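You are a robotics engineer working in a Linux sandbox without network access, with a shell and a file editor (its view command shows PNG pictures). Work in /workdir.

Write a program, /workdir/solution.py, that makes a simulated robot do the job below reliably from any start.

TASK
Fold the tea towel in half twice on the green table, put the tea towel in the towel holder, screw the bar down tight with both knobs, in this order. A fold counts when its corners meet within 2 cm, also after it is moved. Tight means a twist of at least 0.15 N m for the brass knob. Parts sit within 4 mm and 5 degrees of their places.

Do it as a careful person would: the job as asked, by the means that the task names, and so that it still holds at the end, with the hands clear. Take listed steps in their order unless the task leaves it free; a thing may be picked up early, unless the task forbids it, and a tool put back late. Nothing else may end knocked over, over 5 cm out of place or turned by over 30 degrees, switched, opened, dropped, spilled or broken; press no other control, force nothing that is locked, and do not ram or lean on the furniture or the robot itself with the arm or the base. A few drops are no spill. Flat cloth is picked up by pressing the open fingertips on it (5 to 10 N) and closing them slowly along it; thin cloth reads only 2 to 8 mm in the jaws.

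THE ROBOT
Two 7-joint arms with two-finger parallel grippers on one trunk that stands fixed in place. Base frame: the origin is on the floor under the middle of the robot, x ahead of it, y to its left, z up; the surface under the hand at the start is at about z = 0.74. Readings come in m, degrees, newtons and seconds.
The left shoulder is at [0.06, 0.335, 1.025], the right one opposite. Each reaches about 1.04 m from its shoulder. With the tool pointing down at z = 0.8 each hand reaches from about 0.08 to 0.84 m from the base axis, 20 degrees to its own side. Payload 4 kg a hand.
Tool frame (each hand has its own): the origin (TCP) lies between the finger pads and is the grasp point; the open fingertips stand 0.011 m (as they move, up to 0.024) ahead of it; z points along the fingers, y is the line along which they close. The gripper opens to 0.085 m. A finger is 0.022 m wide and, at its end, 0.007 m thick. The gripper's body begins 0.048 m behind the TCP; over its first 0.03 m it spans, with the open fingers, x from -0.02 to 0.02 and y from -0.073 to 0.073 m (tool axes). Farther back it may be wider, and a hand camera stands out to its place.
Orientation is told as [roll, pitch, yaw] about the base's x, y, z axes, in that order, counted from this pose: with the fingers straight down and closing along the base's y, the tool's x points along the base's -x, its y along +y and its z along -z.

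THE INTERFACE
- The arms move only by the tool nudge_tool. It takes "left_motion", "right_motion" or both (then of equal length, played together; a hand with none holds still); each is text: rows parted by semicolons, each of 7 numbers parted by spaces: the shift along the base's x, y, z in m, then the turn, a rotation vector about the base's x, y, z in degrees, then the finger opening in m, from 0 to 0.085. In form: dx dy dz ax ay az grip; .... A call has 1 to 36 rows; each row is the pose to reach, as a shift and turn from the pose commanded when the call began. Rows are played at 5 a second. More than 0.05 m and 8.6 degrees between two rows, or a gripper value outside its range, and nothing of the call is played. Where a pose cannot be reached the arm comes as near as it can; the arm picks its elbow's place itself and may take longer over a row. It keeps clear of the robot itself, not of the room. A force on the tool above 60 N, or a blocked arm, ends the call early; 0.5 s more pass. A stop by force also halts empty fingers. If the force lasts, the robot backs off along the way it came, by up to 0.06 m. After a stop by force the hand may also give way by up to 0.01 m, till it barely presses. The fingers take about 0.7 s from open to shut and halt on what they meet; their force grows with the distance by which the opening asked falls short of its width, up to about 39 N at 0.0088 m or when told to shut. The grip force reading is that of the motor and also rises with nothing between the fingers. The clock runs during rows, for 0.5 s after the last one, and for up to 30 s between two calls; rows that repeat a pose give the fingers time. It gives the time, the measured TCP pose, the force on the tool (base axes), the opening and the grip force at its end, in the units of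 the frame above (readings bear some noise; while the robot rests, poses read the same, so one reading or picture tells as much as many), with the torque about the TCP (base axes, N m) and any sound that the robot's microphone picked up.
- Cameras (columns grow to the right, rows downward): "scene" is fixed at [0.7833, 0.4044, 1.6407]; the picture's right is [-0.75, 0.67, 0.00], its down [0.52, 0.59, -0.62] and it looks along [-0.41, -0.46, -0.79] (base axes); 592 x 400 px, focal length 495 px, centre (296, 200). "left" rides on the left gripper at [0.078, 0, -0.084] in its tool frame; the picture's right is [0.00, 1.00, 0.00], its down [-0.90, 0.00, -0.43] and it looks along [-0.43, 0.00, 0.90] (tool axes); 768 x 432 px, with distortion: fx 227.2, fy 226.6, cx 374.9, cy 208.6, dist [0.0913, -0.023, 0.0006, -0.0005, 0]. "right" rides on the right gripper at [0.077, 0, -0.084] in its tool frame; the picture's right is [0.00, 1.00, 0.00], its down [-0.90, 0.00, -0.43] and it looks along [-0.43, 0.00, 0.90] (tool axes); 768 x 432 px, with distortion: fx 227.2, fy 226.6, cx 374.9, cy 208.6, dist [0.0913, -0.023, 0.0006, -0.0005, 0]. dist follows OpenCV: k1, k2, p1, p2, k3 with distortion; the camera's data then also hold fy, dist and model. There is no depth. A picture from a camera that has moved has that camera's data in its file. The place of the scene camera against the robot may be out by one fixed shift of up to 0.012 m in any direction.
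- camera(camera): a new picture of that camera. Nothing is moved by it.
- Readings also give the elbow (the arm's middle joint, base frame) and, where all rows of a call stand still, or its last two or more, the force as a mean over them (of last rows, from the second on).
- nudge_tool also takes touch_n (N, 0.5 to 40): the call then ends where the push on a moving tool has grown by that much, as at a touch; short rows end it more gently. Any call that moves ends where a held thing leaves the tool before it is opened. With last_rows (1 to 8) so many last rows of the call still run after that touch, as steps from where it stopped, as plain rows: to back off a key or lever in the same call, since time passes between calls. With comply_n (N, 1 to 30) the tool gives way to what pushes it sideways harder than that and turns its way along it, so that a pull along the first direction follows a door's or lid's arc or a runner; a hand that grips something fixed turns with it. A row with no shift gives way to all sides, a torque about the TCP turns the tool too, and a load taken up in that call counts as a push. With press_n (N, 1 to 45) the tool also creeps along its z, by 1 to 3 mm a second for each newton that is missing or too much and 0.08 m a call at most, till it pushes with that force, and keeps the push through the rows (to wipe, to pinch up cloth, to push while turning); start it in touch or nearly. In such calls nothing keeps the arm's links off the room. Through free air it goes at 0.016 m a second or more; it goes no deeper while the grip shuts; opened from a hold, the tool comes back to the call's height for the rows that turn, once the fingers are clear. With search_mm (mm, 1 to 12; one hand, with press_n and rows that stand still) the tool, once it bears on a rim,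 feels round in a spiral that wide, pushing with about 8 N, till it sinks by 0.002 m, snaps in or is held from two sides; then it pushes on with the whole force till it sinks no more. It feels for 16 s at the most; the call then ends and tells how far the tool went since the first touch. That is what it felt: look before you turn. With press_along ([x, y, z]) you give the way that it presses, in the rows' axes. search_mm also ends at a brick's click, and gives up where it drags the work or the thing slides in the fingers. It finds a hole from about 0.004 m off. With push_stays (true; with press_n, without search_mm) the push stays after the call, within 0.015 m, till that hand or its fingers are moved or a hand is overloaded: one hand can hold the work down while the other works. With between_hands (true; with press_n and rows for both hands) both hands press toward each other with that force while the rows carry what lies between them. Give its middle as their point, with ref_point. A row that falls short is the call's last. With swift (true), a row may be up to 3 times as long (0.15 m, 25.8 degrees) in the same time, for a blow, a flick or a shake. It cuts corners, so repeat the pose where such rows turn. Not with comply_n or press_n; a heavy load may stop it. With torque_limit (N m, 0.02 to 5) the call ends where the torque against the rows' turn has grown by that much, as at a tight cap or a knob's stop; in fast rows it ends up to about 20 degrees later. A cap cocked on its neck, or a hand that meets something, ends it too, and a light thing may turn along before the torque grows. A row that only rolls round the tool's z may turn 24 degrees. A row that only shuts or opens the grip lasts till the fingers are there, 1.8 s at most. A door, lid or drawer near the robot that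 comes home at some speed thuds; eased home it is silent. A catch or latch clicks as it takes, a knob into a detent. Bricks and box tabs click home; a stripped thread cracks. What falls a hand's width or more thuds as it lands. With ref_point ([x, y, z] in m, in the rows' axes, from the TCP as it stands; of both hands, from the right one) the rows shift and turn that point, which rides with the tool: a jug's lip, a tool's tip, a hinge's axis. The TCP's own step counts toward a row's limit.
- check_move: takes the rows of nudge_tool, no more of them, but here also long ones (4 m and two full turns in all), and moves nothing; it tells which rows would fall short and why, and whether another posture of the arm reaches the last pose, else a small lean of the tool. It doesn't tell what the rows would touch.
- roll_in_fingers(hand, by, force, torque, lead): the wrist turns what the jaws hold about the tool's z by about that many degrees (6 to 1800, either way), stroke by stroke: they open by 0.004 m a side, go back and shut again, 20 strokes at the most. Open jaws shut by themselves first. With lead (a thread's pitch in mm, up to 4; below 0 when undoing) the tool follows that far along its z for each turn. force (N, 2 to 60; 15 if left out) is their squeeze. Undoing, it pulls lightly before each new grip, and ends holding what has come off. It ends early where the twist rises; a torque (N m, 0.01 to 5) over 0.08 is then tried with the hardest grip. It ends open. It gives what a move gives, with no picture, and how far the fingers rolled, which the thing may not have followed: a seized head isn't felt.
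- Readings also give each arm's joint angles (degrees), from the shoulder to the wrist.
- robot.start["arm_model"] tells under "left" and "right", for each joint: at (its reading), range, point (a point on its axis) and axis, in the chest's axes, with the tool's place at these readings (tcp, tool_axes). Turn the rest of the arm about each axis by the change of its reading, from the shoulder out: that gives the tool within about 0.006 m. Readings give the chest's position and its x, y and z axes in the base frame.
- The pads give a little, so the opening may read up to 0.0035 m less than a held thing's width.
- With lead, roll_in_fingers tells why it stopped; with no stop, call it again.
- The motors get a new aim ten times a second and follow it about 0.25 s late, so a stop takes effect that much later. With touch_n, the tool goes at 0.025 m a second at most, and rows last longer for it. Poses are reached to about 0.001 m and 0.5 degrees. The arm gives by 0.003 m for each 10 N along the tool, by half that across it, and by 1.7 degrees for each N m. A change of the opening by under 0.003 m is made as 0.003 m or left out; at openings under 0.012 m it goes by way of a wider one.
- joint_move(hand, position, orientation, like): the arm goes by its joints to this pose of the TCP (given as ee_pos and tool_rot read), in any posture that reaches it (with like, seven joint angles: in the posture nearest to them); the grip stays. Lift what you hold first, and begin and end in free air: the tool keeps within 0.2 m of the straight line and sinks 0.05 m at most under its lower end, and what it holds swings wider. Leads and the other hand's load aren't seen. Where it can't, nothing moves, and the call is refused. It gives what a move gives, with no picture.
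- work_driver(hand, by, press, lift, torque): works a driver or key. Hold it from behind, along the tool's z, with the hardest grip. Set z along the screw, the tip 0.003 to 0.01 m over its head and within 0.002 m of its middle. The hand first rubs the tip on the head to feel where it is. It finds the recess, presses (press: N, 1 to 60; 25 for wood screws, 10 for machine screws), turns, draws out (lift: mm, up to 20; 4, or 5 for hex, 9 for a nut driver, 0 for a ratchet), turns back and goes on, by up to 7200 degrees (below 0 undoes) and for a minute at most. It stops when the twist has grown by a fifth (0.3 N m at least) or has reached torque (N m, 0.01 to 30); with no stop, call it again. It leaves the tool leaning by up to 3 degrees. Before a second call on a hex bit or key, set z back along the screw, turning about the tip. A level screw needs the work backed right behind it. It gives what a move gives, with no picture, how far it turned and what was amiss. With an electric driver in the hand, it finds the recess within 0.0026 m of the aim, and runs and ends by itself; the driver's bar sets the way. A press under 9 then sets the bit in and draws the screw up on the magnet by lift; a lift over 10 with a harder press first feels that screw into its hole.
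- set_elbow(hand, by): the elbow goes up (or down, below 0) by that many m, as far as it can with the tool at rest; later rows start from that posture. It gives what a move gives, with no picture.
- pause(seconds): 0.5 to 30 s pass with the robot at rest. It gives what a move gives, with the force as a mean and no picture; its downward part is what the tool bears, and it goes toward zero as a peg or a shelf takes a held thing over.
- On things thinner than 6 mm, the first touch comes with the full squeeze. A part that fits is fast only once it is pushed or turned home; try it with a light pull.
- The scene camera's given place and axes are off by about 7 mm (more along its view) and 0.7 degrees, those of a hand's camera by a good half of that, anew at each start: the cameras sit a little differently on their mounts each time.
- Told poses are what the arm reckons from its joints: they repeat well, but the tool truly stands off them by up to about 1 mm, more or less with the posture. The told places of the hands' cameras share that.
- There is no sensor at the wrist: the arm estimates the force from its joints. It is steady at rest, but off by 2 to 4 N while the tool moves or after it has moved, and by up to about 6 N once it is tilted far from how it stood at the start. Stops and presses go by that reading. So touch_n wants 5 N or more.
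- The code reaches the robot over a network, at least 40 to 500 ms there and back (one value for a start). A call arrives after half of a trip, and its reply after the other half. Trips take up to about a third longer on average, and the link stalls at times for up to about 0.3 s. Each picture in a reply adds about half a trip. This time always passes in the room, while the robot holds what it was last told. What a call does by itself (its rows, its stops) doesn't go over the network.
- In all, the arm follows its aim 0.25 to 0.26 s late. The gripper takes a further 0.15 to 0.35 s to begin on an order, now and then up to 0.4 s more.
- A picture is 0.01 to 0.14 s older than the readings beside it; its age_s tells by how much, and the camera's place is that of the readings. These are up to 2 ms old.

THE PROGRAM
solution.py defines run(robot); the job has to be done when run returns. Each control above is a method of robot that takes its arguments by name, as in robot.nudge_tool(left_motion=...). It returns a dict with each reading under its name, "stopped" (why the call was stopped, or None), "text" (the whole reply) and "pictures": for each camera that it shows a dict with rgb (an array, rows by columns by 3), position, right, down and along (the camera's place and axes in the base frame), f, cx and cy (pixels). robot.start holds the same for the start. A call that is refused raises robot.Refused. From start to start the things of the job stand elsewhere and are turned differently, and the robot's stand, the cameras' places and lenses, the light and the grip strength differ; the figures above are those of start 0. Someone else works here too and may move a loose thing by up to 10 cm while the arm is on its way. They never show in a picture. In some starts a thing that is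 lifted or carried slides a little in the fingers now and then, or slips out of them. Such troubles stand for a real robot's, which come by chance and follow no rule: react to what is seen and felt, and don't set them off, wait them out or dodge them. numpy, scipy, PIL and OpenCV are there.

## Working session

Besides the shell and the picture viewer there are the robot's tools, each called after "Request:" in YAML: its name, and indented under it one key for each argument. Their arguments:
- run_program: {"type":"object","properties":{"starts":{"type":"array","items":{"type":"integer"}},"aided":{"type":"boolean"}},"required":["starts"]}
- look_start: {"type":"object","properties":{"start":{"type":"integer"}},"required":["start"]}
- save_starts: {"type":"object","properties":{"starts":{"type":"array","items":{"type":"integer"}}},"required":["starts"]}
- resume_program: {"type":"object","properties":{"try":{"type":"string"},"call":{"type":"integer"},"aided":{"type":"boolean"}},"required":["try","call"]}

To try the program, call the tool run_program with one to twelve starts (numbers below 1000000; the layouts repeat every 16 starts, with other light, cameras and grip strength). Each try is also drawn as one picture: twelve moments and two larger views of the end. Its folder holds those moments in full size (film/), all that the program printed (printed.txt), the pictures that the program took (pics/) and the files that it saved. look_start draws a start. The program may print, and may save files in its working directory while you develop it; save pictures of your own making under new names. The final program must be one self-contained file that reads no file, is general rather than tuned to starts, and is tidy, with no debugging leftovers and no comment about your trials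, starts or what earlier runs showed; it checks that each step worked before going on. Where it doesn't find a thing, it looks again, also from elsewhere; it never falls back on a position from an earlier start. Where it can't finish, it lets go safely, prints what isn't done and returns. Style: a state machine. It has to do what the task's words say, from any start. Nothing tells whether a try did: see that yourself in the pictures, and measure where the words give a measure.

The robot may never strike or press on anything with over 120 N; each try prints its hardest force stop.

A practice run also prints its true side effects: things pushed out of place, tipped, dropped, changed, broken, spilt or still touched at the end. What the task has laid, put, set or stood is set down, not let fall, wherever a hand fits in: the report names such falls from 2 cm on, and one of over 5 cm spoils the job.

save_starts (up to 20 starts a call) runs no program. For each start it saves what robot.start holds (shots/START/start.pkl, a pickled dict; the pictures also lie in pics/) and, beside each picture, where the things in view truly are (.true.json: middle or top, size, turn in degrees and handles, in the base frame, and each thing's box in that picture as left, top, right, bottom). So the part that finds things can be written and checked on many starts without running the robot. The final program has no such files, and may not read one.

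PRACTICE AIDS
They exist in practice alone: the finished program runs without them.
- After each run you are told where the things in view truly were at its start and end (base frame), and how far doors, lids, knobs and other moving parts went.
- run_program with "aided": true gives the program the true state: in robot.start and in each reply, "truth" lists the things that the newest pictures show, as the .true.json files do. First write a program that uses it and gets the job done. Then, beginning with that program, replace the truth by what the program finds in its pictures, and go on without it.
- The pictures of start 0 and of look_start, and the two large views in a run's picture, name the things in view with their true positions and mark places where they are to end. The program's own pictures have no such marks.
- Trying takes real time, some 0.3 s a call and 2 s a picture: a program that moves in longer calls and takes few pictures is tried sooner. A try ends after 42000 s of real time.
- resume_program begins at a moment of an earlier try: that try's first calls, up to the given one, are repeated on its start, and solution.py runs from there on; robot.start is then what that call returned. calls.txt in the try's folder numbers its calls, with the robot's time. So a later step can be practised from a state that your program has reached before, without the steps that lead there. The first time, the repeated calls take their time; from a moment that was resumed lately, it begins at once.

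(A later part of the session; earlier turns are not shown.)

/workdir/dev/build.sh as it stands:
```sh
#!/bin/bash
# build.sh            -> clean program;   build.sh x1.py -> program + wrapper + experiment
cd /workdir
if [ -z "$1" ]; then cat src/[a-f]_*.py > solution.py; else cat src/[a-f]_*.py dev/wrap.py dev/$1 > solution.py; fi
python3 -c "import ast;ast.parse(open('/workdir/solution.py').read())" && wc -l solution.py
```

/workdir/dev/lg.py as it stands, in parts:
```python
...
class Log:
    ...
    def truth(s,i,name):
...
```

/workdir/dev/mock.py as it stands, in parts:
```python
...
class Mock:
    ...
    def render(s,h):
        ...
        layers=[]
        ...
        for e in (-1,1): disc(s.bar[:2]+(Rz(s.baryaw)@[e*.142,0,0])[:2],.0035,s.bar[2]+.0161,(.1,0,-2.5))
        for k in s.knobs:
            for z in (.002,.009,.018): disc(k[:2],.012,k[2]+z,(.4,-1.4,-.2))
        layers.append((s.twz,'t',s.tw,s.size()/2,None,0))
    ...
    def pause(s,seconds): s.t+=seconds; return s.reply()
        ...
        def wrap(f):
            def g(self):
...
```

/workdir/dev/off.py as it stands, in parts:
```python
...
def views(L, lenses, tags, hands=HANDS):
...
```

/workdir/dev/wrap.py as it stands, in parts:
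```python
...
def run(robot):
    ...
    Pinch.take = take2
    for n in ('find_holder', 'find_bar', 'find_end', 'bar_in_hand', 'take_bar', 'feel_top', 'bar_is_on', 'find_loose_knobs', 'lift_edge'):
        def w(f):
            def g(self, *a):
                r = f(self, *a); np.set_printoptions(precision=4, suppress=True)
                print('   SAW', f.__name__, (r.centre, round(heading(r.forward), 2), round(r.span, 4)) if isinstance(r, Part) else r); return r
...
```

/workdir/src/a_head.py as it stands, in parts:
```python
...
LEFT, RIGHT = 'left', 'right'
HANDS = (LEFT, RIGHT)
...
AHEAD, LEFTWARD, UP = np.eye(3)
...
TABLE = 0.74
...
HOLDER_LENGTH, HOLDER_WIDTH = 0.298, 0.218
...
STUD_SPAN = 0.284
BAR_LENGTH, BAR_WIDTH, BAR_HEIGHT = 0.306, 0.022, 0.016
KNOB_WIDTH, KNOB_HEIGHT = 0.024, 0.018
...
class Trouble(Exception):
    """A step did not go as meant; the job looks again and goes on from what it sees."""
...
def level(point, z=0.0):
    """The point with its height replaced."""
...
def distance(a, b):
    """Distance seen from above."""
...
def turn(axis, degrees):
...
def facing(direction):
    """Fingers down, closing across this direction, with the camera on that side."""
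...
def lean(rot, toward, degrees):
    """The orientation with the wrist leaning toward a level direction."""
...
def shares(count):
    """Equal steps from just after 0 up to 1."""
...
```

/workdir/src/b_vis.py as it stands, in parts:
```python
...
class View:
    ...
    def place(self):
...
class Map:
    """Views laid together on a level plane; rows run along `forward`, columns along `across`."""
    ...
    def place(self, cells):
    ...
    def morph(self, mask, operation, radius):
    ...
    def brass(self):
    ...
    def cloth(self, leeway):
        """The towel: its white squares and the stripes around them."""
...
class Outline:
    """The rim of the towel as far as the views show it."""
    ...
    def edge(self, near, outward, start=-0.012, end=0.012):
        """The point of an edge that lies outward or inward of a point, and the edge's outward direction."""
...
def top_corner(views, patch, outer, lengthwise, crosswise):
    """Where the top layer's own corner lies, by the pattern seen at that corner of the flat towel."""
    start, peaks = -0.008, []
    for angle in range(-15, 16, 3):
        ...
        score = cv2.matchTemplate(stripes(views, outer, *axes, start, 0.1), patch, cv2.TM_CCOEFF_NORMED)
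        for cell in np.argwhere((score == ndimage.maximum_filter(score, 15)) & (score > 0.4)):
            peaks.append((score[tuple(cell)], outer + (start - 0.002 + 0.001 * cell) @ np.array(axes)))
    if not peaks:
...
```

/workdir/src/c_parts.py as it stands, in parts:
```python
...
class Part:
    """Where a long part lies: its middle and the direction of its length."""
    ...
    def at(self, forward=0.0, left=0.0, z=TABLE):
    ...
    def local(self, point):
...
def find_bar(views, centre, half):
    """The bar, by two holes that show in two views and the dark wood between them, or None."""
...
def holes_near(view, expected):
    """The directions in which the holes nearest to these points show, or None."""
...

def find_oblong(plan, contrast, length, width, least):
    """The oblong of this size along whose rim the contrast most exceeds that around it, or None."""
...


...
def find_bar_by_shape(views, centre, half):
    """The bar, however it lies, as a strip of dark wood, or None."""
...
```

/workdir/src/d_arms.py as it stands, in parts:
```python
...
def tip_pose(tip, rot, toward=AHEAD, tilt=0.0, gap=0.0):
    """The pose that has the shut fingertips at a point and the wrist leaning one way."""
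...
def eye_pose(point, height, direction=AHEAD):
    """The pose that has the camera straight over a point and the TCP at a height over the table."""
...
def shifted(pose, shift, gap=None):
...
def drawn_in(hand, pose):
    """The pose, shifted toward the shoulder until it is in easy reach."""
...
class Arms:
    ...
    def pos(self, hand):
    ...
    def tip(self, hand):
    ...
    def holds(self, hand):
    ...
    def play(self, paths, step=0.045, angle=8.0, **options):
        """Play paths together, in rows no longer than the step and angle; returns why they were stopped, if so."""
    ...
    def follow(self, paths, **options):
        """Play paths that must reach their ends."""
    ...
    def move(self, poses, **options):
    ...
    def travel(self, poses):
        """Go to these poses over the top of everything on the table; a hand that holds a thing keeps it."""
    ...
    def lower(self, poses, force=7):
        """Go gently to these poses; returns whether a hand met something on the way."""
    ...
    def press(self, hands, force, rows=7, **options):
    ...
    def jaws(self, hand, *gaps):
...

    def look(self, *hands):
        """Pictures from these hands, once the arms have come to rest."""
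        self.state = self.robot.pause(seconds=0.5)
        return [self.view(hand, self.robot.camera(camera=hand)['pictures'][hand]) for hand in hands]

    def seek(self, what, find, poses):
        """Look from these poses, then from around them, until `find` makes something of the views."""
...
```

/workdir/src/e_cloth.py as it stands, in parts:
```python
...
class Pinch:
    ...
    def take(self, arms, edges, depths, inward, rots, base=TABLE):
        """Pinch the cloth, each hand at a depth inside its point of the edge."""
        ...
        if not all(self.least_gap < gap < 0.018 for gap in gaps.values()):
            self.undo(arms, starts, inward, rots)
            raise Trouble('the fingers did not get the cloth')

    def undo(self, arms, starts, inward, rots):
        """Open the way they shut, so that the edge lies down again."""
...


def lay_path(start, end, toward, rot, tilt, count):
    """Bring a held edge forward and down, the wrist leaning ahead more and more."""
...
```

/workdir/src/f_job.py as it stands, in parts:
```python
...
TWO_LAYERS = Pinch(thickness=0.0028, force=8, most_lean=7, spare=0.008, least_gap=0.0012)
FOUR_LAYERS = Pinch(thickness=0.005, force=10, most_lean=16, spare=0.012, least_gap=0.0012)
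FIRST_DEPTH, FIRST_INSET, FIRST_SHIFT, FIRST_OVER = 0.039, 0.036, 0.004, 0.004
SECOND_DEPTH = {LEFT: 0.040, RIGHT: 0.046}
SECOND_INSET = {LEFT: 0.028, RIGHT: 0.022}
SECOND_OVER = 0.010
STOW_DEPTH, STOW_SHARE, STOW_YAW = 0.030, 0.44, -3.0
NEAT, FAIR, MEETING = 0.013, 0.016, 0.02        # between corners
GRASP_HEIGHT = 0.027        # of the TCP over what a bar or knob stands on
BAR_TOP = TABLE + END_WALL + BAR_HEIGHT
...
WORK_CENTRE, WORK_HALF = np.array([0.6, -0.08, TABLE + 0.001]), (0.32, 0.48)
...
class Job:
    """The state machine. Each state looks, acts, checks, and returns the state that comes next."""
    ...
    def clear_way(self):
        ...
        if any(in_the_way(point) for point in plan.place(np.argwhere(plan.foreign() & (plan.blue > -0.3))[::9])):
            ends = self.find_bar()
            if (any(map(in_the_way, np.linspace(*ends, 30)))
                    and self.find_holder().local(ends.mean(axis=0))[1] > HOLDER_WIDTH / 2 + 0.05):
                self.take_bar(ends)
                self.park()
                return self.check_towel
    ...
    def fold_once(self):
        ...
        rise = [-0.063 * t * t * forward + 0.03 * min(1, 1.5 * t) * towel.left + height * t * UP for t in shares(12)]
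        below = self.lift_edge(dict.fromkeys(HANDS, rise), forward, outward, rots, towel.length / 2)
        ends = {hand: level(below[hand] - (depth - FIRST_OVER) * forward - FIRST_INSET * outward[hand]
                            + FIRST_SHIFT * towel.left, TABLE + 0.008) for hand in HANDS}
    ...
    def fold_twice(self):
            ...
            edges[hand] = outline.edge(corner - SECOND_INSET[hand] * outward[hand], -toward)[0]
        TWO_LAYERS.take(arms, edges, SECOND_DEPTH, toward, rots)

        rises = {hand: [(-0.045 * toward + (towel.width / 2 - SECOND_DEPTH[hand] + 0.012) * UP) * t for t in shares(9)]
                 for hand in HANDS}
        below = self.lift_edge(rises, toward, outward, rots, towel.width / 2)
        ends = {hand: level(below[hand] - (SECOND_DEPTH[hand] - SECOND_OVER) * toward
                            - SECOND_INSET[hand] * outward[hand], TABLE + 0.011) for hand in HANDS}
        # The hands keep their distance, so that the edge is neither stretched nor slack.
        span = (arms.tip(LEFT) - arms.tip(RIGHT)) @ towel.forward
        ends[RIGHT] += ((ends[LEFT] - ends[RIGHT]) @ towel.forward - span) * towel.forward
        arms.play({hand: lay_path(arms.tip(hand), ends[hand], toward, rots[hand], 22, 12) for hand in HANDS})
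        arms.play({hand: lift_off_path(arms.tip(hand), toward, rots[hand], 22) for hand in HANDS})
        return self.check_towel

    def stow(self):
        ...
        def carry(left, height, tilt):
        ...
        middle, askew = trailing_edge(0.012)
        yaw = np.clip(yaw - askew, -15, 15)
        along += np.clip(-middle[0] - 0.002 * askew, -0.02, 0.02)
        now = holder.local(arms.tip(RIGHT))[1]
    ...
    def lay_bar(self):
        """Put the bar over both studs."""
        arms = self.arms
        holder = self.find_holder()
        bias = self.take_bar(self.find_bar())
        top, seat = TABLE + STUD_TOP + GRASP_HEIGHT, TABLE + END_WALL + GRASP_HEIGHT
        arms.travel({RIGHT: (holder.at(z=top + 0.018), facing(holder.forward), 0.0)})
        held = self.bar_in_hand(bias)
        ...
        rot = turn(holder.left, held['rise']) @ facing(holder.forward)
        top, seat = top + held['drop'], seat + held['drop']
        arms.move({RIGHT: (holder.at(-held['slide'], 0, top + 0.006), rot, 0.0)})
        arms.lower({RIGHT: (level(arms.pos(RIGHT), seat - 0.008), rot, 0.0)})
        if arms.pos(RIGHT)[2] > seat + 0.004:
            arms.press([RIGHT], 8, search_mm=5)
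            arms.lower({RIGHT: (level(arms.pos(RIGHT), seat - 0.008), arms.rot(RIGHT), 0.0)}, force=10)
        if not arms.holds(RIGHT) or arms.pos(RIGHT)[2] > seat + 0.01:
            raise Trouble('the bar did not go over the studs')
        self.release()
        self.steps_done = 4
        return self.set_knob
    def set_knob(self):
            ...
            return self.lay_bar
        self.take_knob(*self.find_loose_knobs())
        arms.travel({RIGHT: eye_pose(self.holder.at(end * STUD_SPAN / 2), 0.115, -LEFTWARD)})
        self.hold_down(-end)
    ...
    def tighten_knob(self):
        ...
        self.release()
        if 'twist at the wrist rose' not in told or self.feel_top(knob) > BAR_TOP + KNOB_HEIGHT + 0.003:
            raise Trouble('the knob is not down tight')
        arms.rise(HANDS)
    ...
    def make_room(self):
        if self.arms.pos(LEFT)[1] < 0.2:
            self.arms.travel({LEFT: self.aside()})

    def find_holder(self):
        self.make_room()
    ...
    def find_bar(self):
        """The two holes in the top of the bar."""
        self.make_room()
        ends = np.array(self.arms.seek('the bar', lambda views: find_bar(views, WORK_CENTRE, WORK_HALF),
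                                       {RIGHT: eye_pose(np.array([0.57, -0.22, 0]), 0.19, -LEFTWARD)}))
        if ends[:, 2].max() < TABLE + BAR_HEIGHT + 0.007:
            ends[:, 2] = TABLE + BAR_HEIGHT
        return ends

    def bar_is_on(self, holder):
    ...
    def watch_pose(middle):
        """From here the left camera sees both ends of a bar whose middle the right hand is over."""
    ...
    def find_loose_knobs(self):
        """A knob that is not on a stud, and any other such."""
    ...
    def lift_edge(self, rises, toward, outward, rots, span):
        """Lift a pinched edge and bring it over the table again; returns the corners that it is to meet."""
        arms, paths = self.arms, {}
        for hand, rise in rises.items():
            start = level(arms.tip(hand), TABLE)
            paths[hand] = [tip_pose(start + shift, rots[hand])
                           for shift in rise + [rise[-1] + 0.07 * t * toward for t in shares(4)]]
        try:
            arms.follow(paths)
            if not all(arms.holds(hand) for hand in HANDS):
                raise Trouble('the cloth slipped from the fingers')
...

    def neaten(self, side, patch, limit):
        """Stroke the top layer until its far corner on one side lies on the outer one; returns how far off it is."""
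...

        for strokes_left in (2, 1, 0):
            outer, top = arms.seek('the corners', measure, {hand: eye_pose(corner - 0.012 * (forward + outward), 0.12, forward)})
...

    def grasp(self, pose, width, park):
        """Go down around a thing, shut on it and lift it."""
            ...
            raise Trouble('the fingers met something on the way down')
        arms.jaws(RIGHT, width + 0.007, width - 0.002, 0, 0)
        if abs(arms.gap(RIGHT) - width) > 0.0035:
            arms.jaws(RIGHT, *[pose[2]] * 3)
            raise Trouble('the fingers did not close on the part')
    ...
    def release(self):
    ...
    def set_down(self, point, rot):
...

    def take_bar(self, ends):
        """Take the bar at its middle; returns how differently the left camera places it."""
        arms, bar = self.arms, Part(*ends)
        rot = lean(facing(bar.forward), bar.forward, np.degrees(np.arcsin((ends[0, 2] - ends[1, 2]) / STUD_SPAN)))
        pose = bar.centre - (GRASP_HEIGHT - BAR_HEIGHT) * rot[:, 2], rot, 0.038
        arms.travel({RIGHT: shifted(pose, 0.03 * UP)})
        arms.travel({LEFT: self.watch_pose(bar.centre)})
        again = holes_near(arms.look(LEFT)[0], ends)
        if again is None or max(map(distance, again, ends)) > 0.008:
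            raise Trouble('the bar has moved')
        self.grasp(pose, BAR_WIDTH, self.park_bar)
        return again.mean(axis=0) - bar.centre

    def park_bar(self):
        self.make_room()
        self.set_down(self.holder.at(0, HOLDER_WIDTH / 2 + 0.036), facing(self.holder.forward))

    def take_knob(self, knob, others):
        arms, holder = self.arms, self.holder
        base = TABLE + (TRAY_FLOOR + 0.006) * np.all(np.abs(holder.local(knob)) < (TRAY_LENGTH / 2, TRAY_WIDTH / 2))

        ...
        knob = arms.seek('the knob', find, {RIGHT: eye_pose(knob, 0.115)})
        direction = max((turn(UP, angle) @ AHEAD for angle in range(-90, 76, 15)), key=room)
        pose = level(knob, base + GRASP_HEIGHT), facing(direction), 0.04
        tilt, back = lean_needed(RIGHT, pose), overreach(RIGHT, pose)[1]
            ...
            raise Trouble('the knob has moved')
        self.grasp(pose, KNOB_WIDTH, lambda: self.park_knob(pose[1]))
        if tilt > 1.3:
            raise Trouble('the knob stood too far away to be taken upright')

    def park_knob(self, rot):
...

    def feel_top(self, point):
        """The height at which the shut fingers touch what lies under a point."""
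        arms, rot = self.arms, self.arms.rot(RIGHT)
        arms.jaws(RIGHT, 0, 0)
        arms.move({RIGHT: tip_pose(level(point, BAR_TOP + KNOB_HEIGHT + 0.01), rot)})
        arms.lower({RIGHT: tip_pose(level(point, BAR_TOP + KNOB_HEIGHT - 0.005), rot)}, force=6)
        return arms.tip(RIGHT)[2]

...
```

View /tmp/m.png

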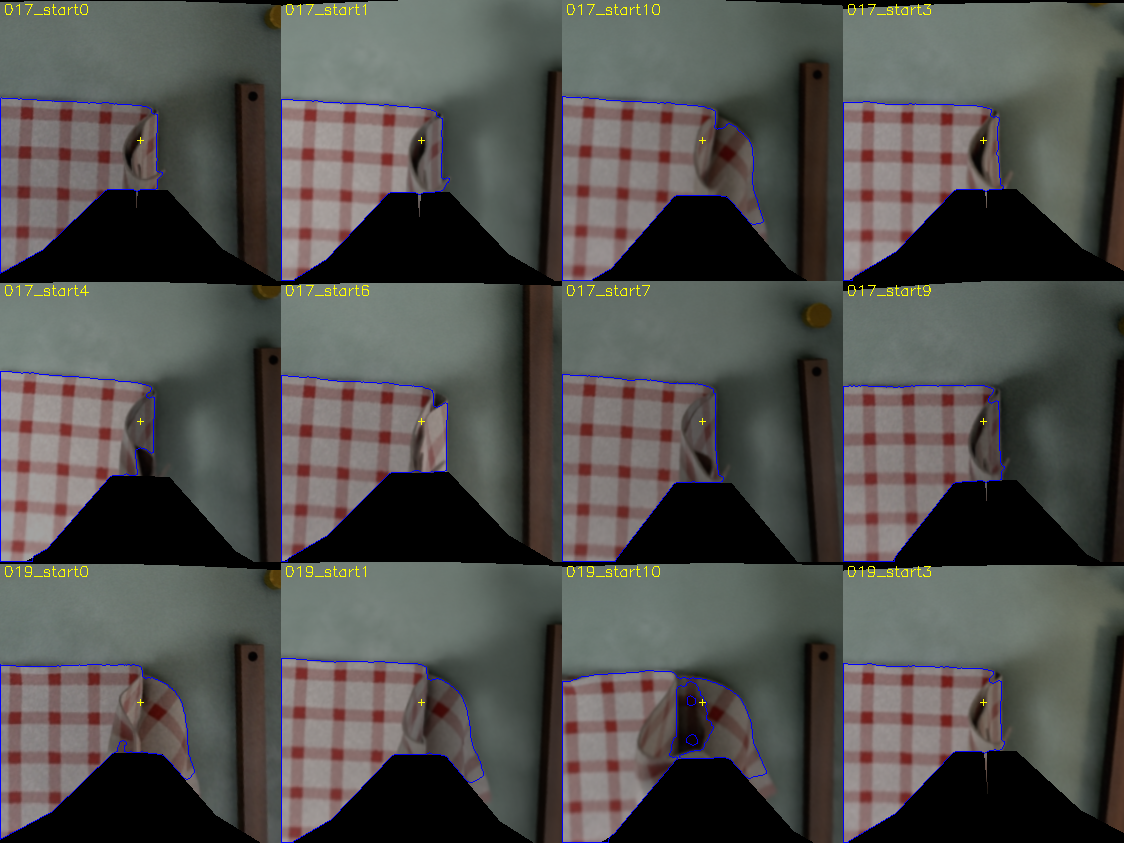

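```bash
cd /workdir; cp -r src /tmp/src_019; python3 - <<'E'
def sub(p, *pairs):
    s=open(p).read()
    for a,b in pairs:
        assert s.count(a)==1,(p,s.count(a),a)
        s=s.replace(a,b)
    open(p,'w').write(s)
sub('src/b_vis.py',
("""    start, peaks = -0.008, []""","""    start, peaks = -0.005, []"""),
("""        for cell in np.argwhere((score == ndimage.maximum_filter(score, 15)) & (score > 0.4)):
""","""        for cell in 1 + np.argwhere(((score == ndimage.maximum_filter(score, 15)) & (score > 0.4))[1:, 1:]):
"""))
sub('src/e_cloth.py',
("""            self.undo(arms, starts, inward, rots)
            raise""","""            lay_back(arms, {hand: arms.tip(hand) for hand in edges}, inward, rots)
            raise"""))
s=open('src/e_cloth.py').read()
a=s.index('    def undo('); b=s.index('def lay_path')
s=s[:a].rstrip()+'''


def lay_back(arms, pins, inward, rots):
    """Let a pinched edge go a little above its place, with the fingers pointing outward so that it springs flat."""
    def poses(gap, back=0.0):
        return {hand: [tip_pose(pin + (0.02 + back) * UP + (back - 0.006) * inward, rots[hand], inward, 25, gap)]
                for hand, pin in pins.items()}

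    arms.play(poses(0.0), step=0.012)
    for gap, back in (0.05, 0.0), (0.05, 0.0), (0.05, 0.05):
        arms.play(poses(gap, back), step=0.02)


'''+s[b:]
open('src/e_cloth.py','w').write(s)
sub('src/d_arms.py',
("""    def look(self, *hands):
        \"\"\"Pictures from these hands, once the arms have come to rest.\"\"\"
        self.state = self.robot.pause(seconds=0.5)
""","""    def rest(self):
        self.state = self.robot.pause(seconds=0.5)

    def look(self, *hands):
        \"\"\"Pictures from these hands, once the arms have come to rest.\"\"\"
        self.rest()
"""))
sub('src/c_parts.py',
("""def find_oblong(""",'''def knob_lie(view, knob):
    """How a knob seen from above lies: 'upright', 'upside down' or 'on its side', and then the way its axis runs."""
    plan = Map([view], knob + 0.005 * UP, (0.022, 0.022), step=0.0005)
    labels, _ = ndimage.label(plan.morph(ndimage.binary_fill_holes(plan.brass()), cv2.MORPH_OPEN, 0.003))
    body = (labels == labels[tuple(np.array(labels.shape) // 2)]) & (labels > 0)
    if not body.any():
        raise Trouble('the knob cannot be made out')
    spreads, axes = np.linalg.eigh(np.cov(np.argwhere(body).T))
    if spreads[1] > 1.25 * spreads[0]:
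        return 'on its side', axes[:, 0] @ plan.frame * np.sign(axes[0, 0] or 1)
    inner = ndimage.binary_erosion(body, iterations=10)
    light = plan.light + plan.red
    return 'upside down' if np.mean(light[inner] < np.percentile(light[inner], 75) - 0.6) > 0.08 else 'upright', None


def find_oblong('''))
sub('src/f_job.py',
("FIRST_SHIFT, FIRST_OVER = 0.039, 0.036, 0.004, 0.004","FIRST_SHIFT, FIRST_OVER = 0.039, 0.036, 0.002, 0.004"),
("SECOND_DEPTH = {LEFT: 0.040, RIGHT: 0.046}","SECOND_DEPTH = {LEFT: 0.049, RIGHT: 0.046}"),
("SECOND_OVER = 0.010","SECOND_OVER = 0.008"),
("STOW_SHARE, STOW_YAW = 0.030, 0.44, -3.0","STOW_SHARE, STOW_YAW = 0.030, 0.32, -7.0"),
("NEAT, FAIR, MEETING = 0.013,","NEAT, FAIR, MEETING = 0.012,"),
("yaw = np.clip(yaw - askew, -15, 15)\n        along","yaw = np.clip(yaw - askew, -22, 10)\n        along"),
("yaw = np.clip(yaw - askew, -15, 15)\n        arms.play({RIGHT: [carry(max(-0.085, left + min(0, 0.078 - middle[1] - 0.0019 * abs(askew))), 0.026, 25)]}, step=0.008)",
 "yaw = np.clip(yaw - askew, -22, 10)\n        arms.play({RIGHT: [carry(max(-0.085, left + min(0, 0.073 - middle[1])), 0.026, 25)]}, step=0.008)"),
("""        TWO_LAYERS.take(arms, edges, SECOND_DEPTH, toward, rots)

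        rises = {hand: [(-0.045 * toward + (towel.width / 2 - SECOND_DEPTH[hand] + 0.012) * UP) * t for t in shares(9)]
                 for hand in HANDS}
        below = self.lift_edge(rises, toward, outward, rots, towel.width / 2)
""","""        TWO_LAYERS.take(arms, edges, SECOND_DEPTH, toward, rots)

        pins = {hand: arms.tip(hand) for hand in HANDS}
        rises = {hand: [level(pins[hand], TABLE) - 0.045 * t * toward
                        + (towel.width / 2 - SECOND_DEPTH[hand] + 0.012) * t * UP for t in shares(9)] for hand in HANDS}
        arms.play({hand: [tip_pose(tip, rots[hand]) for tip in rises[hand][:3]] for hand in HANDS})
        beside = Map(arms.look(LEFT), level(pins[LEFT], TABLE + 0.001), (0.09, 0.09), towel.forward)
        if beside.cloth(0.075)[beside.place(np.moveaxis(np.indices(beside.seen.shape), 0, 2)) @ toward
                               < arms.tip(LEFT) @ toward - 0.024].sum() > 150:
            lay_back(arms, pins, toward, rots)
            raise Trouble('the lower layer did not come along')
        below = self.lift_edge({hand: rises[hand][3:] for hand in HANDS}, toward, outward, rots, towel.width / 2)
"""),
("""        below = self.lift_edge(dict.fromkeys(HANDS, rise), forward, outward, rots, towel.length / 2)
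""","""        rises = {hand: [level(arms.tip(hand), TABLE) + shift for shift in rise] for hand in HANDS}
        below = self.lift_edge(rises, forward, outward, rots, towel.length / 2)
"""),
("""        arms, paths = self.arms, {}
        for hand, rise in rises.items():
            start = level(arms.tip(hand), TABLE)
            paths[hand] = [tip_pose(start + shift, rots[hand])
                           for shift in rise + [rise[-1] + 0.07 * t * toward for t in shares(4)]]
        try:
            arms.follow(paths)
""","""        arms = self.arms
        try:
            arms.follow({hand: [tip_pose(tip, rots[hand]) for tip in rise + [rise[-1] + 0.07 * t * toward for t in shares(4)]]
                         for hand, rise in rises.items()})
"""),
("for strokes_left in (2, 1, 0):","for strokes_left in (3, 2, 1, 0):"),
# ---- bar
("""            ends = self.find_bar()
            if (any""","""            ends, holes_up = self.find_bar()
            if (any"""),
("""                self.take_bar(ends)
                self.park()""","""                self.take_bar(ends, holes_up)
                self.park()"""),
("""        bias = self.take_bar(self.find_bar())
""","""        ends, holes_up = self.find_bar()
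        if self.room_beside(ends) < 0.017:
            self.draw_out(ends)
            return self.lay_bar
        bias = self.take_bar(ends, holes_up)
        if not holes_up or arms.gap(RIGHT) < BAR_WIDTH - 0.003:
            self.lay_bar_flat()
            return self.lay_bar
"""),
("""        top, seat = top + held['drop'], seat + held['drop']
""","""        top, seat = top + max(0, held['drop']), seat + max(0, held['drop'])
"""),
("""        if arms.pos(RIGHT)[2] > seat + 0.004:
            arms.press([RIGHT], 8, search_mm=5)
            arms.lower({RIGHT: (level(arms.pos(RIGHT), seat - 0.008), arms.rot(RIGHT), 0.0)}, force=10)
        if not arms.holds(RIGHT) or arms.pos(RIGHT)[2] > seat + 0.01:
            raise Trouble('the bar did not go over the studs')
        self.release()
""","""        for _ in range(2):
            if arms.pos(RIGHT)[2] > seat + 0.004:
                arms.press([RIGHT], 8, search_mm=5)
                arms.lower({RIGHT: (level(arms.pos(RIGHT), seat - 0.008), arms.rot(RIGHT), 0.0)}, force=10)
        if not arms.holds(RIGHT) or arms.pos(RIGHT)[2] > seat + 0.008:
            raise Trouble('the bar did not go over the studs')
        self.release()
        if self.feel_top(holder.at(z=BAR_TOP), facing(holder.forward), 0.02) > BAR_TOP + 0.003:
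            raise Trouble('the bar does not lie on the holder')
"""),
("""        self.take_knob(*self.find_loose_knobs())
""","""        lie = self.take_knob(*self.find_loose_knobs())
        if lie != 'upright':
            self.tip_knob_over()
            return self.set_knob
"""),
("""        if 'twist at the wrist rose' not in told or self.feel_top(knob) > BAR_TOP + KNOB_HEIGHT + 0.003:
""","""        seated = level(knob, BAR_TOP + KNOB_HEIGHT)
        if 'twist at the wrist rose' not in told or self.feel_top(seated, arms.rot(RIGHT), 0.015) > seated[2] + 0.003:
"""),
("""        \"\"\"The two holes in the top of the bar.\"\"\"
        self.make_room()
        ends = np.array(self.arms.seek('the bar', lambda views: find_bar(views, WORK_CENTRE, WORK_HALF),
                                       {RIGHT: eye_pose(np.array([0.57, -0.22, 0]), 0.19, -LEFTWARD)}))
        if ends[:, 2].max() < TABLE + BAR_HEIGHT + 0.007:
            ends[:, 2] = TABLE + BAR_HEIGHT
        return ends
""","""        \"\"\"The two holes in the top of the bar; if none show there, the like places on its top, and False.\"\"\"
        def by_shape(views):
            return find_bar_by_shape(views[:1], WORK_CENTRE, WORK_HALF)

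        arms, pose = self.arms, eye_pose(np.array([0.57, -0.22, 0]), 0.19, -LEFTWARD)
        self.make_room()
        try:
            ends = np.array(arms.seek('the bar', lambda views: find_bar(views, WORK_CENTRE, WORK_HALF), {RIGHT: pose}))
        except Trouble:
            rough = arms.seek('the bar', by_shape, {RIGHT: pose})
            bar = arms.seek('the bar', by_shape, {RIGHT: eye_pose(rough.centre, 0.2, -LEFTWARD)})
            top = self.feel_top(bar.at(z=TABLE + BAR_HEIGHT), facing(bar.forward), 0.06)
            return np.array([bar.at(end * STUD_SPAN / 2, 0, top) for end in (-1, 1)]), False
        if ends[:, 2].max() < TABLE + BAR_HEIGHT + 0.007:
            ends[:, 2] = TABLE + BAR_HEIGHT
        return ends, True

    def room_beside(self, ends):
        \"\"\"The room for a finger between the bar and the holder's left wall.\"\"\"
        left = self.holder.local(ends.mean(axis=0))[1] - HOLDER_WIDTH / 2
        return left - BAR_WIDTH / 2 if left > 0 and ends[:, 2].mean() < TABLE + 0.03 else np.inf
"""),
("""    def grasp(self, pose, width, park):""","""    def grasp(self, pose, park):"""),
("""        arms.jaws(RIGHT, width + 0.007, width - 0.002, 0, 0)
        if abs(arms.gap(RIGHT) - width) > 0.0035:
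""","""        arms.jaws(RIGHT, 0.03, 0.021, 0.014, 0, 0)
        if not BAR_HEIGHT - 0.004 < arms.gap(RIGHT) < KNOB_WIDTH + 0.004:
"""),
("""    def take_bar(self, ends):
        \"\"\"Take the bar at its middle; returns how differently the left camera places it.\"\"\"
        arms, bar = self.arms, Part(*ends)
        rot = lean(facing(bar.forward), bar.forward, np.degrees(np.arcsin((ends[0, 2] - ends[1, 2]) / STUD_SPAN)))
        pose = bar.centre - (GRASP_HEIGHT - BAR_HEIGHT) * rot[:, 2], rot, 0.038
        arms.travel({RIGHT: shifted(pose, 0.03 * UP)})
        arms.travel({LEFT: self.watch_pose(bar.centre)})
        again = holes_near(arms.look(LEFT)[0], ends)
        if again is None or max(map(distance, again, ends)) > 0.008:
            raise Trouble('the bar has moved')
        self.grasp(pose, BAR_WIDTH, self.park_bar)
        return again.mean(axis=0) - bar.centre

    def park_bar(self):
        self.make_room()
        self.set_down(self.holder.at(0, HOLDER_WIDTH / 2 + 0.036), facing(self.holder.forward))
""","""    def take_bar(self, ends, holes_up):
        \"\"\"Take the bar at its middle; returns how differently the left camera places it.\"\"\"
        arms, bar, again = self.arms, Part(*ends), ends
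        rot = lean(facing(bar.forward), bar.forward, np.degrees(np.arcsin((ends[0, 2] - ends[1, 2]) / STUD_SPAN)))
        aside = np.clip(0.022 - self.room_beside(ends), 0, 0.004) * bar.left
        pose = bar.centre + aside - (GRASP_HEIGHT - BAR_HEIGHT + 0.003 * (not holes_up)) * rot[:, 2], rot, 0.036
        arms.travel({RIGHT: shifted(pose, 0.03 * UP)})
        if holes_up:
            arms.travel({LEFT: self.watch_pose(bar.centre)})
            again = holes_near(arms.look(LEFT)[0], ends)
            if again is None or max(map(distance, again, ends)) > 0.008:
                raise Trouble('the bar has moved')
        self.grasp(pose, self.park_bar)
        return again.mean(axis=0) - bar.centre

    def park_bar(self):
        self.make_room()
        self.set_down(self.holder.at(0, HOLDER_WIDTH / 2 + 0.04), facing(self.holder.forward))

    def draw_out(self, ends):
        \"\"\"Draw the bar away from the holder's wall with the fingertips on its top.\"\"\"
        arms, bar = self.arms, Part(*ends)
        self.feel_top(bar.centre, facing(bar.forward), 0.02)
        arms.press([RIGHT], 6, rows=5)
        arms.play({RIGHT: [shifted(arms.pose(RIGHT), 0.025 * self.holder.left)]}, step=0.004)
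        arms.rise([RIGHT])

    def lay_bar_flat(self):
        \"\"\"Put the held bar on the free table; if it is on its side, tip it past its edge so that it lies down.\"\"\"
        arms, left = self.arms, self.holder.left
        spot, rot = self.holder.at(0.03, HOLDER_WIDTH / 2 + 0.11), facing(self.holder.forward)
        self.make_room()
        if arms.gap(RIGHT) > BAR_WIDTH - 0.003:
            return self.set_down(spot, rot)
        arms.travel({RIGHT: tip_pose(spot + 0.04 * UP, rot)})
        arms.move({RIGHT: tip_pose(spot + 0.03 * UP, rot, -left, 48)})
        arms.lower({RIGHT: tip_pose(spot + 0.004 * UP, rot, -left, 48)}, force=5)
        self.park = None
        pose = arms.pose(RIGHT)
        upper = pose[1][:, 1] * np.sign(pose[1][2, 1])
        opened = shifted(pose, 0.014 * upper + 0.002 * UP, 0.044)
        arms.play({RIGHT: [shifted(pose, 0.007 * upper + 0.001 * UP, 0.03), opened, opened, opened]})
        arms.move({RIGHT: shifted(opened, -0.045 * left)})
        arms.move({RIGHT: tip_pose(spot - 0.045 * left + 0.09 * UP, rot, gap=0.044)})
"""),
("""    def take_knob(self, knob, others):
""","""    def take_knob(self, knob, others):
        \"\"\"Take a knob across its width; returns how it lay.\"\"\"
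"""),
("""        direction = max((turn(UP, angle) @ AHEAD for angle in range(-90, 76, 15)), key=room)
        pose""","""        arms.travel({RIGHT: drawn_in(RIGHT, eye_pose(knob, 0.1))})
        lie, direction = knob_lie(arms.look(RIGHT)[0], knob)
        if direction is None:
            direction = max((turn(UP, angle) @ AHEAD for angle in range(-90, 76, 15)), key=room)
        pose"""),
("""        self.grasp(pose, KNOB_WIDTH, lambda: self.park_knob(pose[1]))
        if tilt > 1.3:
            raise Trouble('the knob stood too far away to be taken upright')
""","""        self.grasp(pose, lambda: self.park_knob(pose[1]))
        if tilt > 1.3:
            raise Trouble('the knob stood too far away to be taken upright')
        return lie

    def tip_knob_over(self):
        \"\"\"Let the held knob down on the free table with its far side turned up, so that it settles a quarter turn on.\"\"\"
        arms, rot = self.arms, facing(AHEAD)
        spot = self.holder.at(0.12, HOLDER_WIDTH / 2 + 0.08)
        arms.travel({RIGHT: tip_pose(spot + 0.04 * UP, rot)})
        arms.move({RIGHT: tip_pose(spot + 0.03 * UP, rot, -AHEAD, 66)})
        arms.lower({RIGHT: tip_pose(spot + 0.006 * UP, rot, -AHEAD, 66)}, force=6)
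        self.park = None
        arms.jaws(RIGHT, 0.03, 0.04, 0.04, 0.04)
        arms.move({RIGHT: tip_pose(spot + 0.05 * UP, rot, -AHEAD, 66, 0.04)}, step=0.02)
        arms.move({RIGHT: tip_pose(spot + 0.09 * UP, rot, gap=0.04)})
"""),
("""    def feel_top(self, point):
        \"\"\"The height at which the shut fingers touch what lies under a point.\"\"\"
        arms, rot = self.arms, self.arms.rot(RIGHT)
        arms.jaws(RIGHT, 0, 0)
        arms.move({RIGHT: tip_pose(level(point, BAR_TOP + KNOB_HEIGHT + 0.01), rot)})
        arms.lower({RIGHT: tip_pose(level(point, BAR_TOP + KNOB_HEIGHT - 0.005), rot)}, force=6)
""","""    def feel_top(self, point, rot, above):
        \"\"\"The height at which the shut fingers, coming down from this far above a point, touch something.\"\"\"
        arms = self.arms
        arms.rise([RIGHT])
        arms.jaws(RIGHT, 0, 0, 0)
        arms.travel({RIGHT: tip_pose(point + above * UP, rot)})
        arms.lower({RIGHT: tip_pose(point - 0.005 * UP, rot)}, force=6)
"""),
("""        arms = self.arms
        for hand in HANDS:
            try:
                if hand == RIGHT and self.park""","""        arms = self.arms
        arms.rest()
        for hand in HANDS:
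            try:
                if hand == RIGHT and self.park"""),
)
E
sed -n 80,140p dev/mock.py
```

```text
        if held is not None and g>w+.002:
            if held=='bar': s.bar[2]=T+(.038 if abs(s.bar[1]-s.holder[1])<.02 else 0)
            elif held=='cloth':
                if s.lifted and s.folds<2 and all(v=='cloth' for v in s.held.values()):
                    s.tw=s.tw+([.109,0] if s.folds==0 else [0,.078]); s.folds+=1; s.twz+=.001
                elif s.folds==2 and s.held['left'] is None and abs(s.tw[1]-s.holder[1])<.06: s.twz=T+.011
                s.lifted=False
            s.held[h]=None; w=0
        elif held is None and g<s.g[h]:
            if g<.022<s.g[h] and np.linalg.norm(p-s.bar-[0,0,.027])<.01: s.held[h]='bar'; w=.022
            for i,k in enumerate(s.knobs):
                if g<.0235<s.g[h] and np.linalg.norm(p-k-[0,0,.027])<.008: s.held[h]=i; w=.0235
            if g<.005<=s.g[h] and p[2]<s.twz+.035 and (np.abs(p[:2]-s.tw)<s.size()/2+.01).all(): s.held[h]='cloth'; w=.005
        s.g[h]=max(g,w)
    def carry(s,h,d,dyaw):
        held=s.held[h]
        if held=='bar': s.bar=s.bar+d; s.baryaw+=dyaw
        elif isinstance(held,int): s.knobs[held]=s.knobs[held]+d
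        elif held=='cloth':
            if s.p[h][2]>T+.1 and not s.lifted:
                s.lifted=True; s.tw=s.tw+[[-.167,.03],[0,-.12],[0,0]][s.folds]
            if s.folds==2 and s.held['left'] is None: s.tw=s.tw+d[:2]; s.twz=T+.012 if s.tw[1]<.05 else s.twz
    def place(s,h,p,R):
        dyaw=Rot.from_matrix(R@s.R[h].T).as_rotvec(degrees=True)[2]; d=p-s.p[h]
        s.q[h]+=dyaw*(-1 if h=='left' else 1); s.p[h],s.R[h]=p,R; s.carry(h,d,dyaw)
        assert abs(s.q[h])<200,(h,s.q[h])
        w=p-R[:,2]*.31; r=np.linalg.norm(w-[0.06,0.335*(1 if h=='left' else -1),1.025])
        if r>0.735: print('MOCK reach',h,p.round(3),round(r,3))
    def nudge_tool(s,left_motion=None,right_motion=None,touch_n=None,press_n=None,search_mm=None,press_along=None,push_stays=None):
        M={h:np.array([[float(v) for v in r.split()] for r in m.split(';')]) for h,m in zip(H,(left_motion,right_motion)) if m}
        assert len({len(m) for m in M.values()})==1 and 1<=len(next(iter(M.values())))<=36
        base={h:(s.p[h].copy(),s.R[h].copy()) for h in M}; s.t+=.7
        for h,m in M.items():
            m=np.vstack([np.zeros(7),m]); assert (m[:,6]>=0).all() and (m[:,6]<=.085).all()
            for a,b in zip(m,m[1:]):
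                w=(Rot.from_rotvec(b[3:6],degrees=True)*Rot.from_rotvec(a[3:6],degrees=True).inv()).as_rotvec(degrees=True); n=np.linalg.norm(w); d=np.linalg.norm(b[:3]-a[:3])
                assert d<=.05 and (n<=8.6 or (n<=24 and abs(w@base[h][1][:,2])>.999*n and d<1e-4)),(d,w)
        for i in range(len(next(iter(M.values())))):
            s.t+=.2
            for h,m in M.items():
                s.place(h,base[h][0]+m[i,:3],Rot.from_rotvec(m[i,3:6],degrees=True).as_matrix()@base[h][1]); s.grip(h,m[i,6])
                if search_mm:
                    goal=s.holder-s.bar[:2] if s.held[h]=='bar' else min((s.holder+[e*.142,0]-s.p[h][:2] for e in (-1,1)),key=np.linalg.norm)
                    if np.linalg.norm(goal)<.005: s.place(h,s.p[h]+[*goal,0],s.R[h])
                f=s.floor(h)
                if press_n or s.p[h][2]<f-1e-4:
                    if not press_n and not touch_n and s.p[h][2]<f-.004: print('MOCK hit',h,s.p[h].round(3),f)
                    s.place(h,np.array([*s.p[h][:2],f]),s.R[h])
                    if touch_n: return s.reply('the force on the tool changed by as much as was asked')
                    if search_mm: return s.reply('it sank and bears again')
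            if np.linalg.norm(s.p['left']-s.p['right'])<.15: print('MOCK hands near',s.p)
        return s.reply()
    def roll_in_fingers(s,hand,by,force,torque,lead):
        s.grip(hand,0); k=s.held[hand]; s.t+=70
        if k is None: return s.reply(text='the grip shut on nothing')
        s.turned[k]=s.turned.get(k,0)+900; s.place(hand,s.p[hand]-[0,0,.002],s.R[hand]); s.grip(hand,.035)
        return s.reply(text='stopped: the twist at the wrist rose to the torque asked for' if s.turned[k]>2000 else '')
def go(m):
    G={}; exec(''.join(open('/workdir/src/'+f).read() for f in ('a_head.py','b_vis.py','c_parts.py','d_arms.py','e_cloth.py','f_job.py')),G)
    for name in 'survey check_towel clear_way fold_once fold_twice stow check_stowed lay_bar set_knob tighten_knob'.split():
        def wrap(f):
```

```bash
cd /workdir; cat > dev/ed.py <<'E'
def sub(p, *pairs):
    p='/workdir/'+p; s=open(p).read()
    for a,b in pairs:
        assert s.count(a)==1,(p,s.count(a),a)
        s=s.replace(a,b)
    open(p,'w').write(s)
E
python3 - <<'E'
exec(open('/workdir/dev/ed.py').read())
sub('src/f_job.py',
("""        beside = Map(arms.look(LEFT), level(pins[LEFT], TABLE + 0.001), (0.09, 0.09), towel.forward)
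        if beside.cloth(0.075)[beside.place(np.moveaxis(np.indices(beside.seen.shape), 0, 2)) @ toward
                               < arms.tip(LEFT) @ toward - 0.024].sum() > 150:
""","""        if self.left_behind(LEFT, toward) > 0.028:
"""),
("""    def neaten(self""","""    def left_behind(self, hand, toward):
        \"\"\"How far the cloth reaches out on the table from the fingertips that have lifted its edge.\"\"\"
        tip = self.arms.tip(hand)
        points = Outline(self.arms.look(hand), level(tip, TABLE + 0.001), (0.14, 0.14)).points - tip
        return -np.sort(points[points @ self.towel.forward > -0.01] @ toward)[10]

    def neaten(self"""))
sub('dev/wrap.py',("'find_loose_knobs', 'lift_edge')","'find_loose_knobs', 'lift_edge', 'left_behind', 'take_knob')"),
("            def g(self, *a):\n                r = f(self, *a)","            def g(self, *a, **k):\n                r = f(self, *a, **k)"))
E
cat > dev/x1.py <<'E'
def setup(v, P):
    global knob_lie
    depth = (0.046, 0.050, 0.054, 0.050)[v % 4]
    print('variant', v, depth)
    SECOND_DEPTH[LEFT] = 0.038 if v % 4 == 3 else depth
    Job.MOST_TROUBLES = 4
    fold = Job.fold_twice
    def fold_twice(self):
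        try: return fold(self)
        finally: SECOND_DEPTH[LEFT] = depth
    Job.fold_twice = fold_twice
    lie, once = knob_lie, [v in (1, 4, 5, 6)]
    def knob_lie(view, knob):
        r = lie(view, knob); print('   LIE', r, [(t['centre'], t.get('tilt'), t.get('yaw')) for t in P.truth['brass knob'] if distance(t['centre'], knob) < .02])
        if once[0]: once[0] = False; return 'on its side', AHEAD
        return r
    room, first = Job.room_beside, [v in (0, 9)]
    def room_beside(self, ends):
        if first[0] and P.where == 'lay_bar': first[0] = False; return 0.0
        return room(self, ends)
    Job.room_beside = room_beside
    return 'tighten_knob'
E
dev/build.sh x1.py; timeout 550 python3 dev/mock.py 2>&1 | tail -30
```

```text
1602 solution.py
fold_twice: the lower layer did not come along
>> check_towel t=375 cpu=135
After step 1 the left corners are 1 mm apart.
After step 1 the right corners are 1 mm apart.
>> clear_way t=391 cpu=142
>> fold_twice t=391 cpu=142
fold_twice: the lower layer did not come along
>> check_towel t=417 cpu=148
After step 1 the left corners are 1 mm apart.
After step 1 the right corners are 1 mm apart.
>> clear_way t=433 cpu=155
>> fold_twice t=433 cpu=156
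fold_twice: the lower layer did not come along
>> check_towel t=459 cpu=161
After step 1 the left corners are 1 mm apart.
After step 1 the right corners are 1 mm apart.
>> clear_way t=475 cpu=169
>> fold_twice t=475 cpu=169
fold_twice: the lower layer did not come along
>> check_towel t=501 cpu=174
After step 1 the left corners are 1 mm apart.
After step 1 the right corners are 1 mm apart.
>> clear_way t=517 cpu=182
>> fold_twice t=517 cpu=183
fold_twice: the lower layer did not come along
MOCK hands near {'left': array([0.58678   , 0.08512   , 0.87332643]), 'right': array([0.44081   , 0.05329   , 0.85999897])}
MOCK hands near {'left': array([0.56583   , 0.11609   , 0.88666643]), 'right': array([0.44081   , 0.05329   , 0.85999897])}
MOCK hands near {'left': array([0.54487   , 0.14707   , 0.89999643]), 'right': array([0.44081   , 0.05329   , 0.85999897])}
Not done: fold the towel twice; put the towel in the holder; lay the bar on; tighten the first knob; tighten the second knob
END t 547.5999999999955 calls 455 [ 0.55 -0.11  0.74] [array([ 0.72, -0.12,  0.74]), array([ 0.75, -0.2 ,  0.74])] [0.527 0.11 ] 1
```

```bash
cd /workdir; sed -n 140,175p dev/mock.py; python3 - <<'E'
exec(open('/workdir/dev/ed.py').read())
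sub('src/f_job.py',("""            self.arms.travel({LEFT: self.aside()})
            self.arms.travel({RIGHT: eye_pose(np.array([0.56, -0.24, 0]), 0.22)})
""","""            self.arms.travel({LEFT: self.aside(), RIGHT: eye_pose(np.array([0.56, -0.24, 0]), 0.22)})
"""))
sub('dev/mock.py',("    for name in 'survey","    lb=G['Job'].left_behind; G['Job'].left_behind=lambda *a: 0*lb(*a)\n    for name in 'survey"),
("        for k in s.knobs:\n            if s.g[h]<.01","        if s.g[h]<.01 and np.hypot(*(tip[:2]-s.bar[:2]))<.012: z=max(z,s.bar[2]+.016)\n        for k in s.knobs:\n            if s.g[h]<.01"))
E
timeout 550 python3 dev/mock.py 2>&1 | tail -30
```

```text
        def wrap(f):
            def g(self):
                m.now=f.__name__; print('>>',f.__name__,'t=%.0f cpu=%.0f'%(m.t,time.process_time())); return f(self)
            g.__name__=f.__name__; return g
        setattr(G['Job'],name,wrap(getattr(G['Job'],name)))
    G['run'](m); print('END t',m.t,'calls',m.n,m.bar,m.knobs,m.tw,m.folds)
if __name__=='__main__': go(Mock())
>> survey t=0 cpu=5
>> clear_way t=17 cpu=16
>> fold_once t=17 cpu=17
>> check_towel t=43 cpu=24
After step 1 the left corners are 1 mm apart.
After step 1 the right corners are 1 mm apart.
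>> clear_way t=54 cpu=31
>> fold_twice t=54 cpu=32
>> check_towel t=84 cpu=40
After step 2 the left corners are 1 mm apart.
>> clear_way t=96 cpu=44
>> stow t=105 cpu=49
>> check_stowed t=139 cpu=53
After step 3 the left corners are 1 mm apart.
>> lay_bar t=157 cpu=60
>> set_knob t=197 cpu=71
>> tighten_knob t=245 cpu=85
>> set_knob t=463 cpu=85
>> tighten_knob t=507 cpu=102
The job is done.
END t 730.7999999999979 calls 267 [ 0.51491 -0.26479  0.778  ] [array([ 0.37306   , -0.26458   ,  0.79400063]), array([ 0.65701, -0.26485,  0.794  ])] [ 0.51466 -0.25916] 2
```

```bash
cd /workdir; dev/build.sh x1.py
```

```text
1601 solution.py
```

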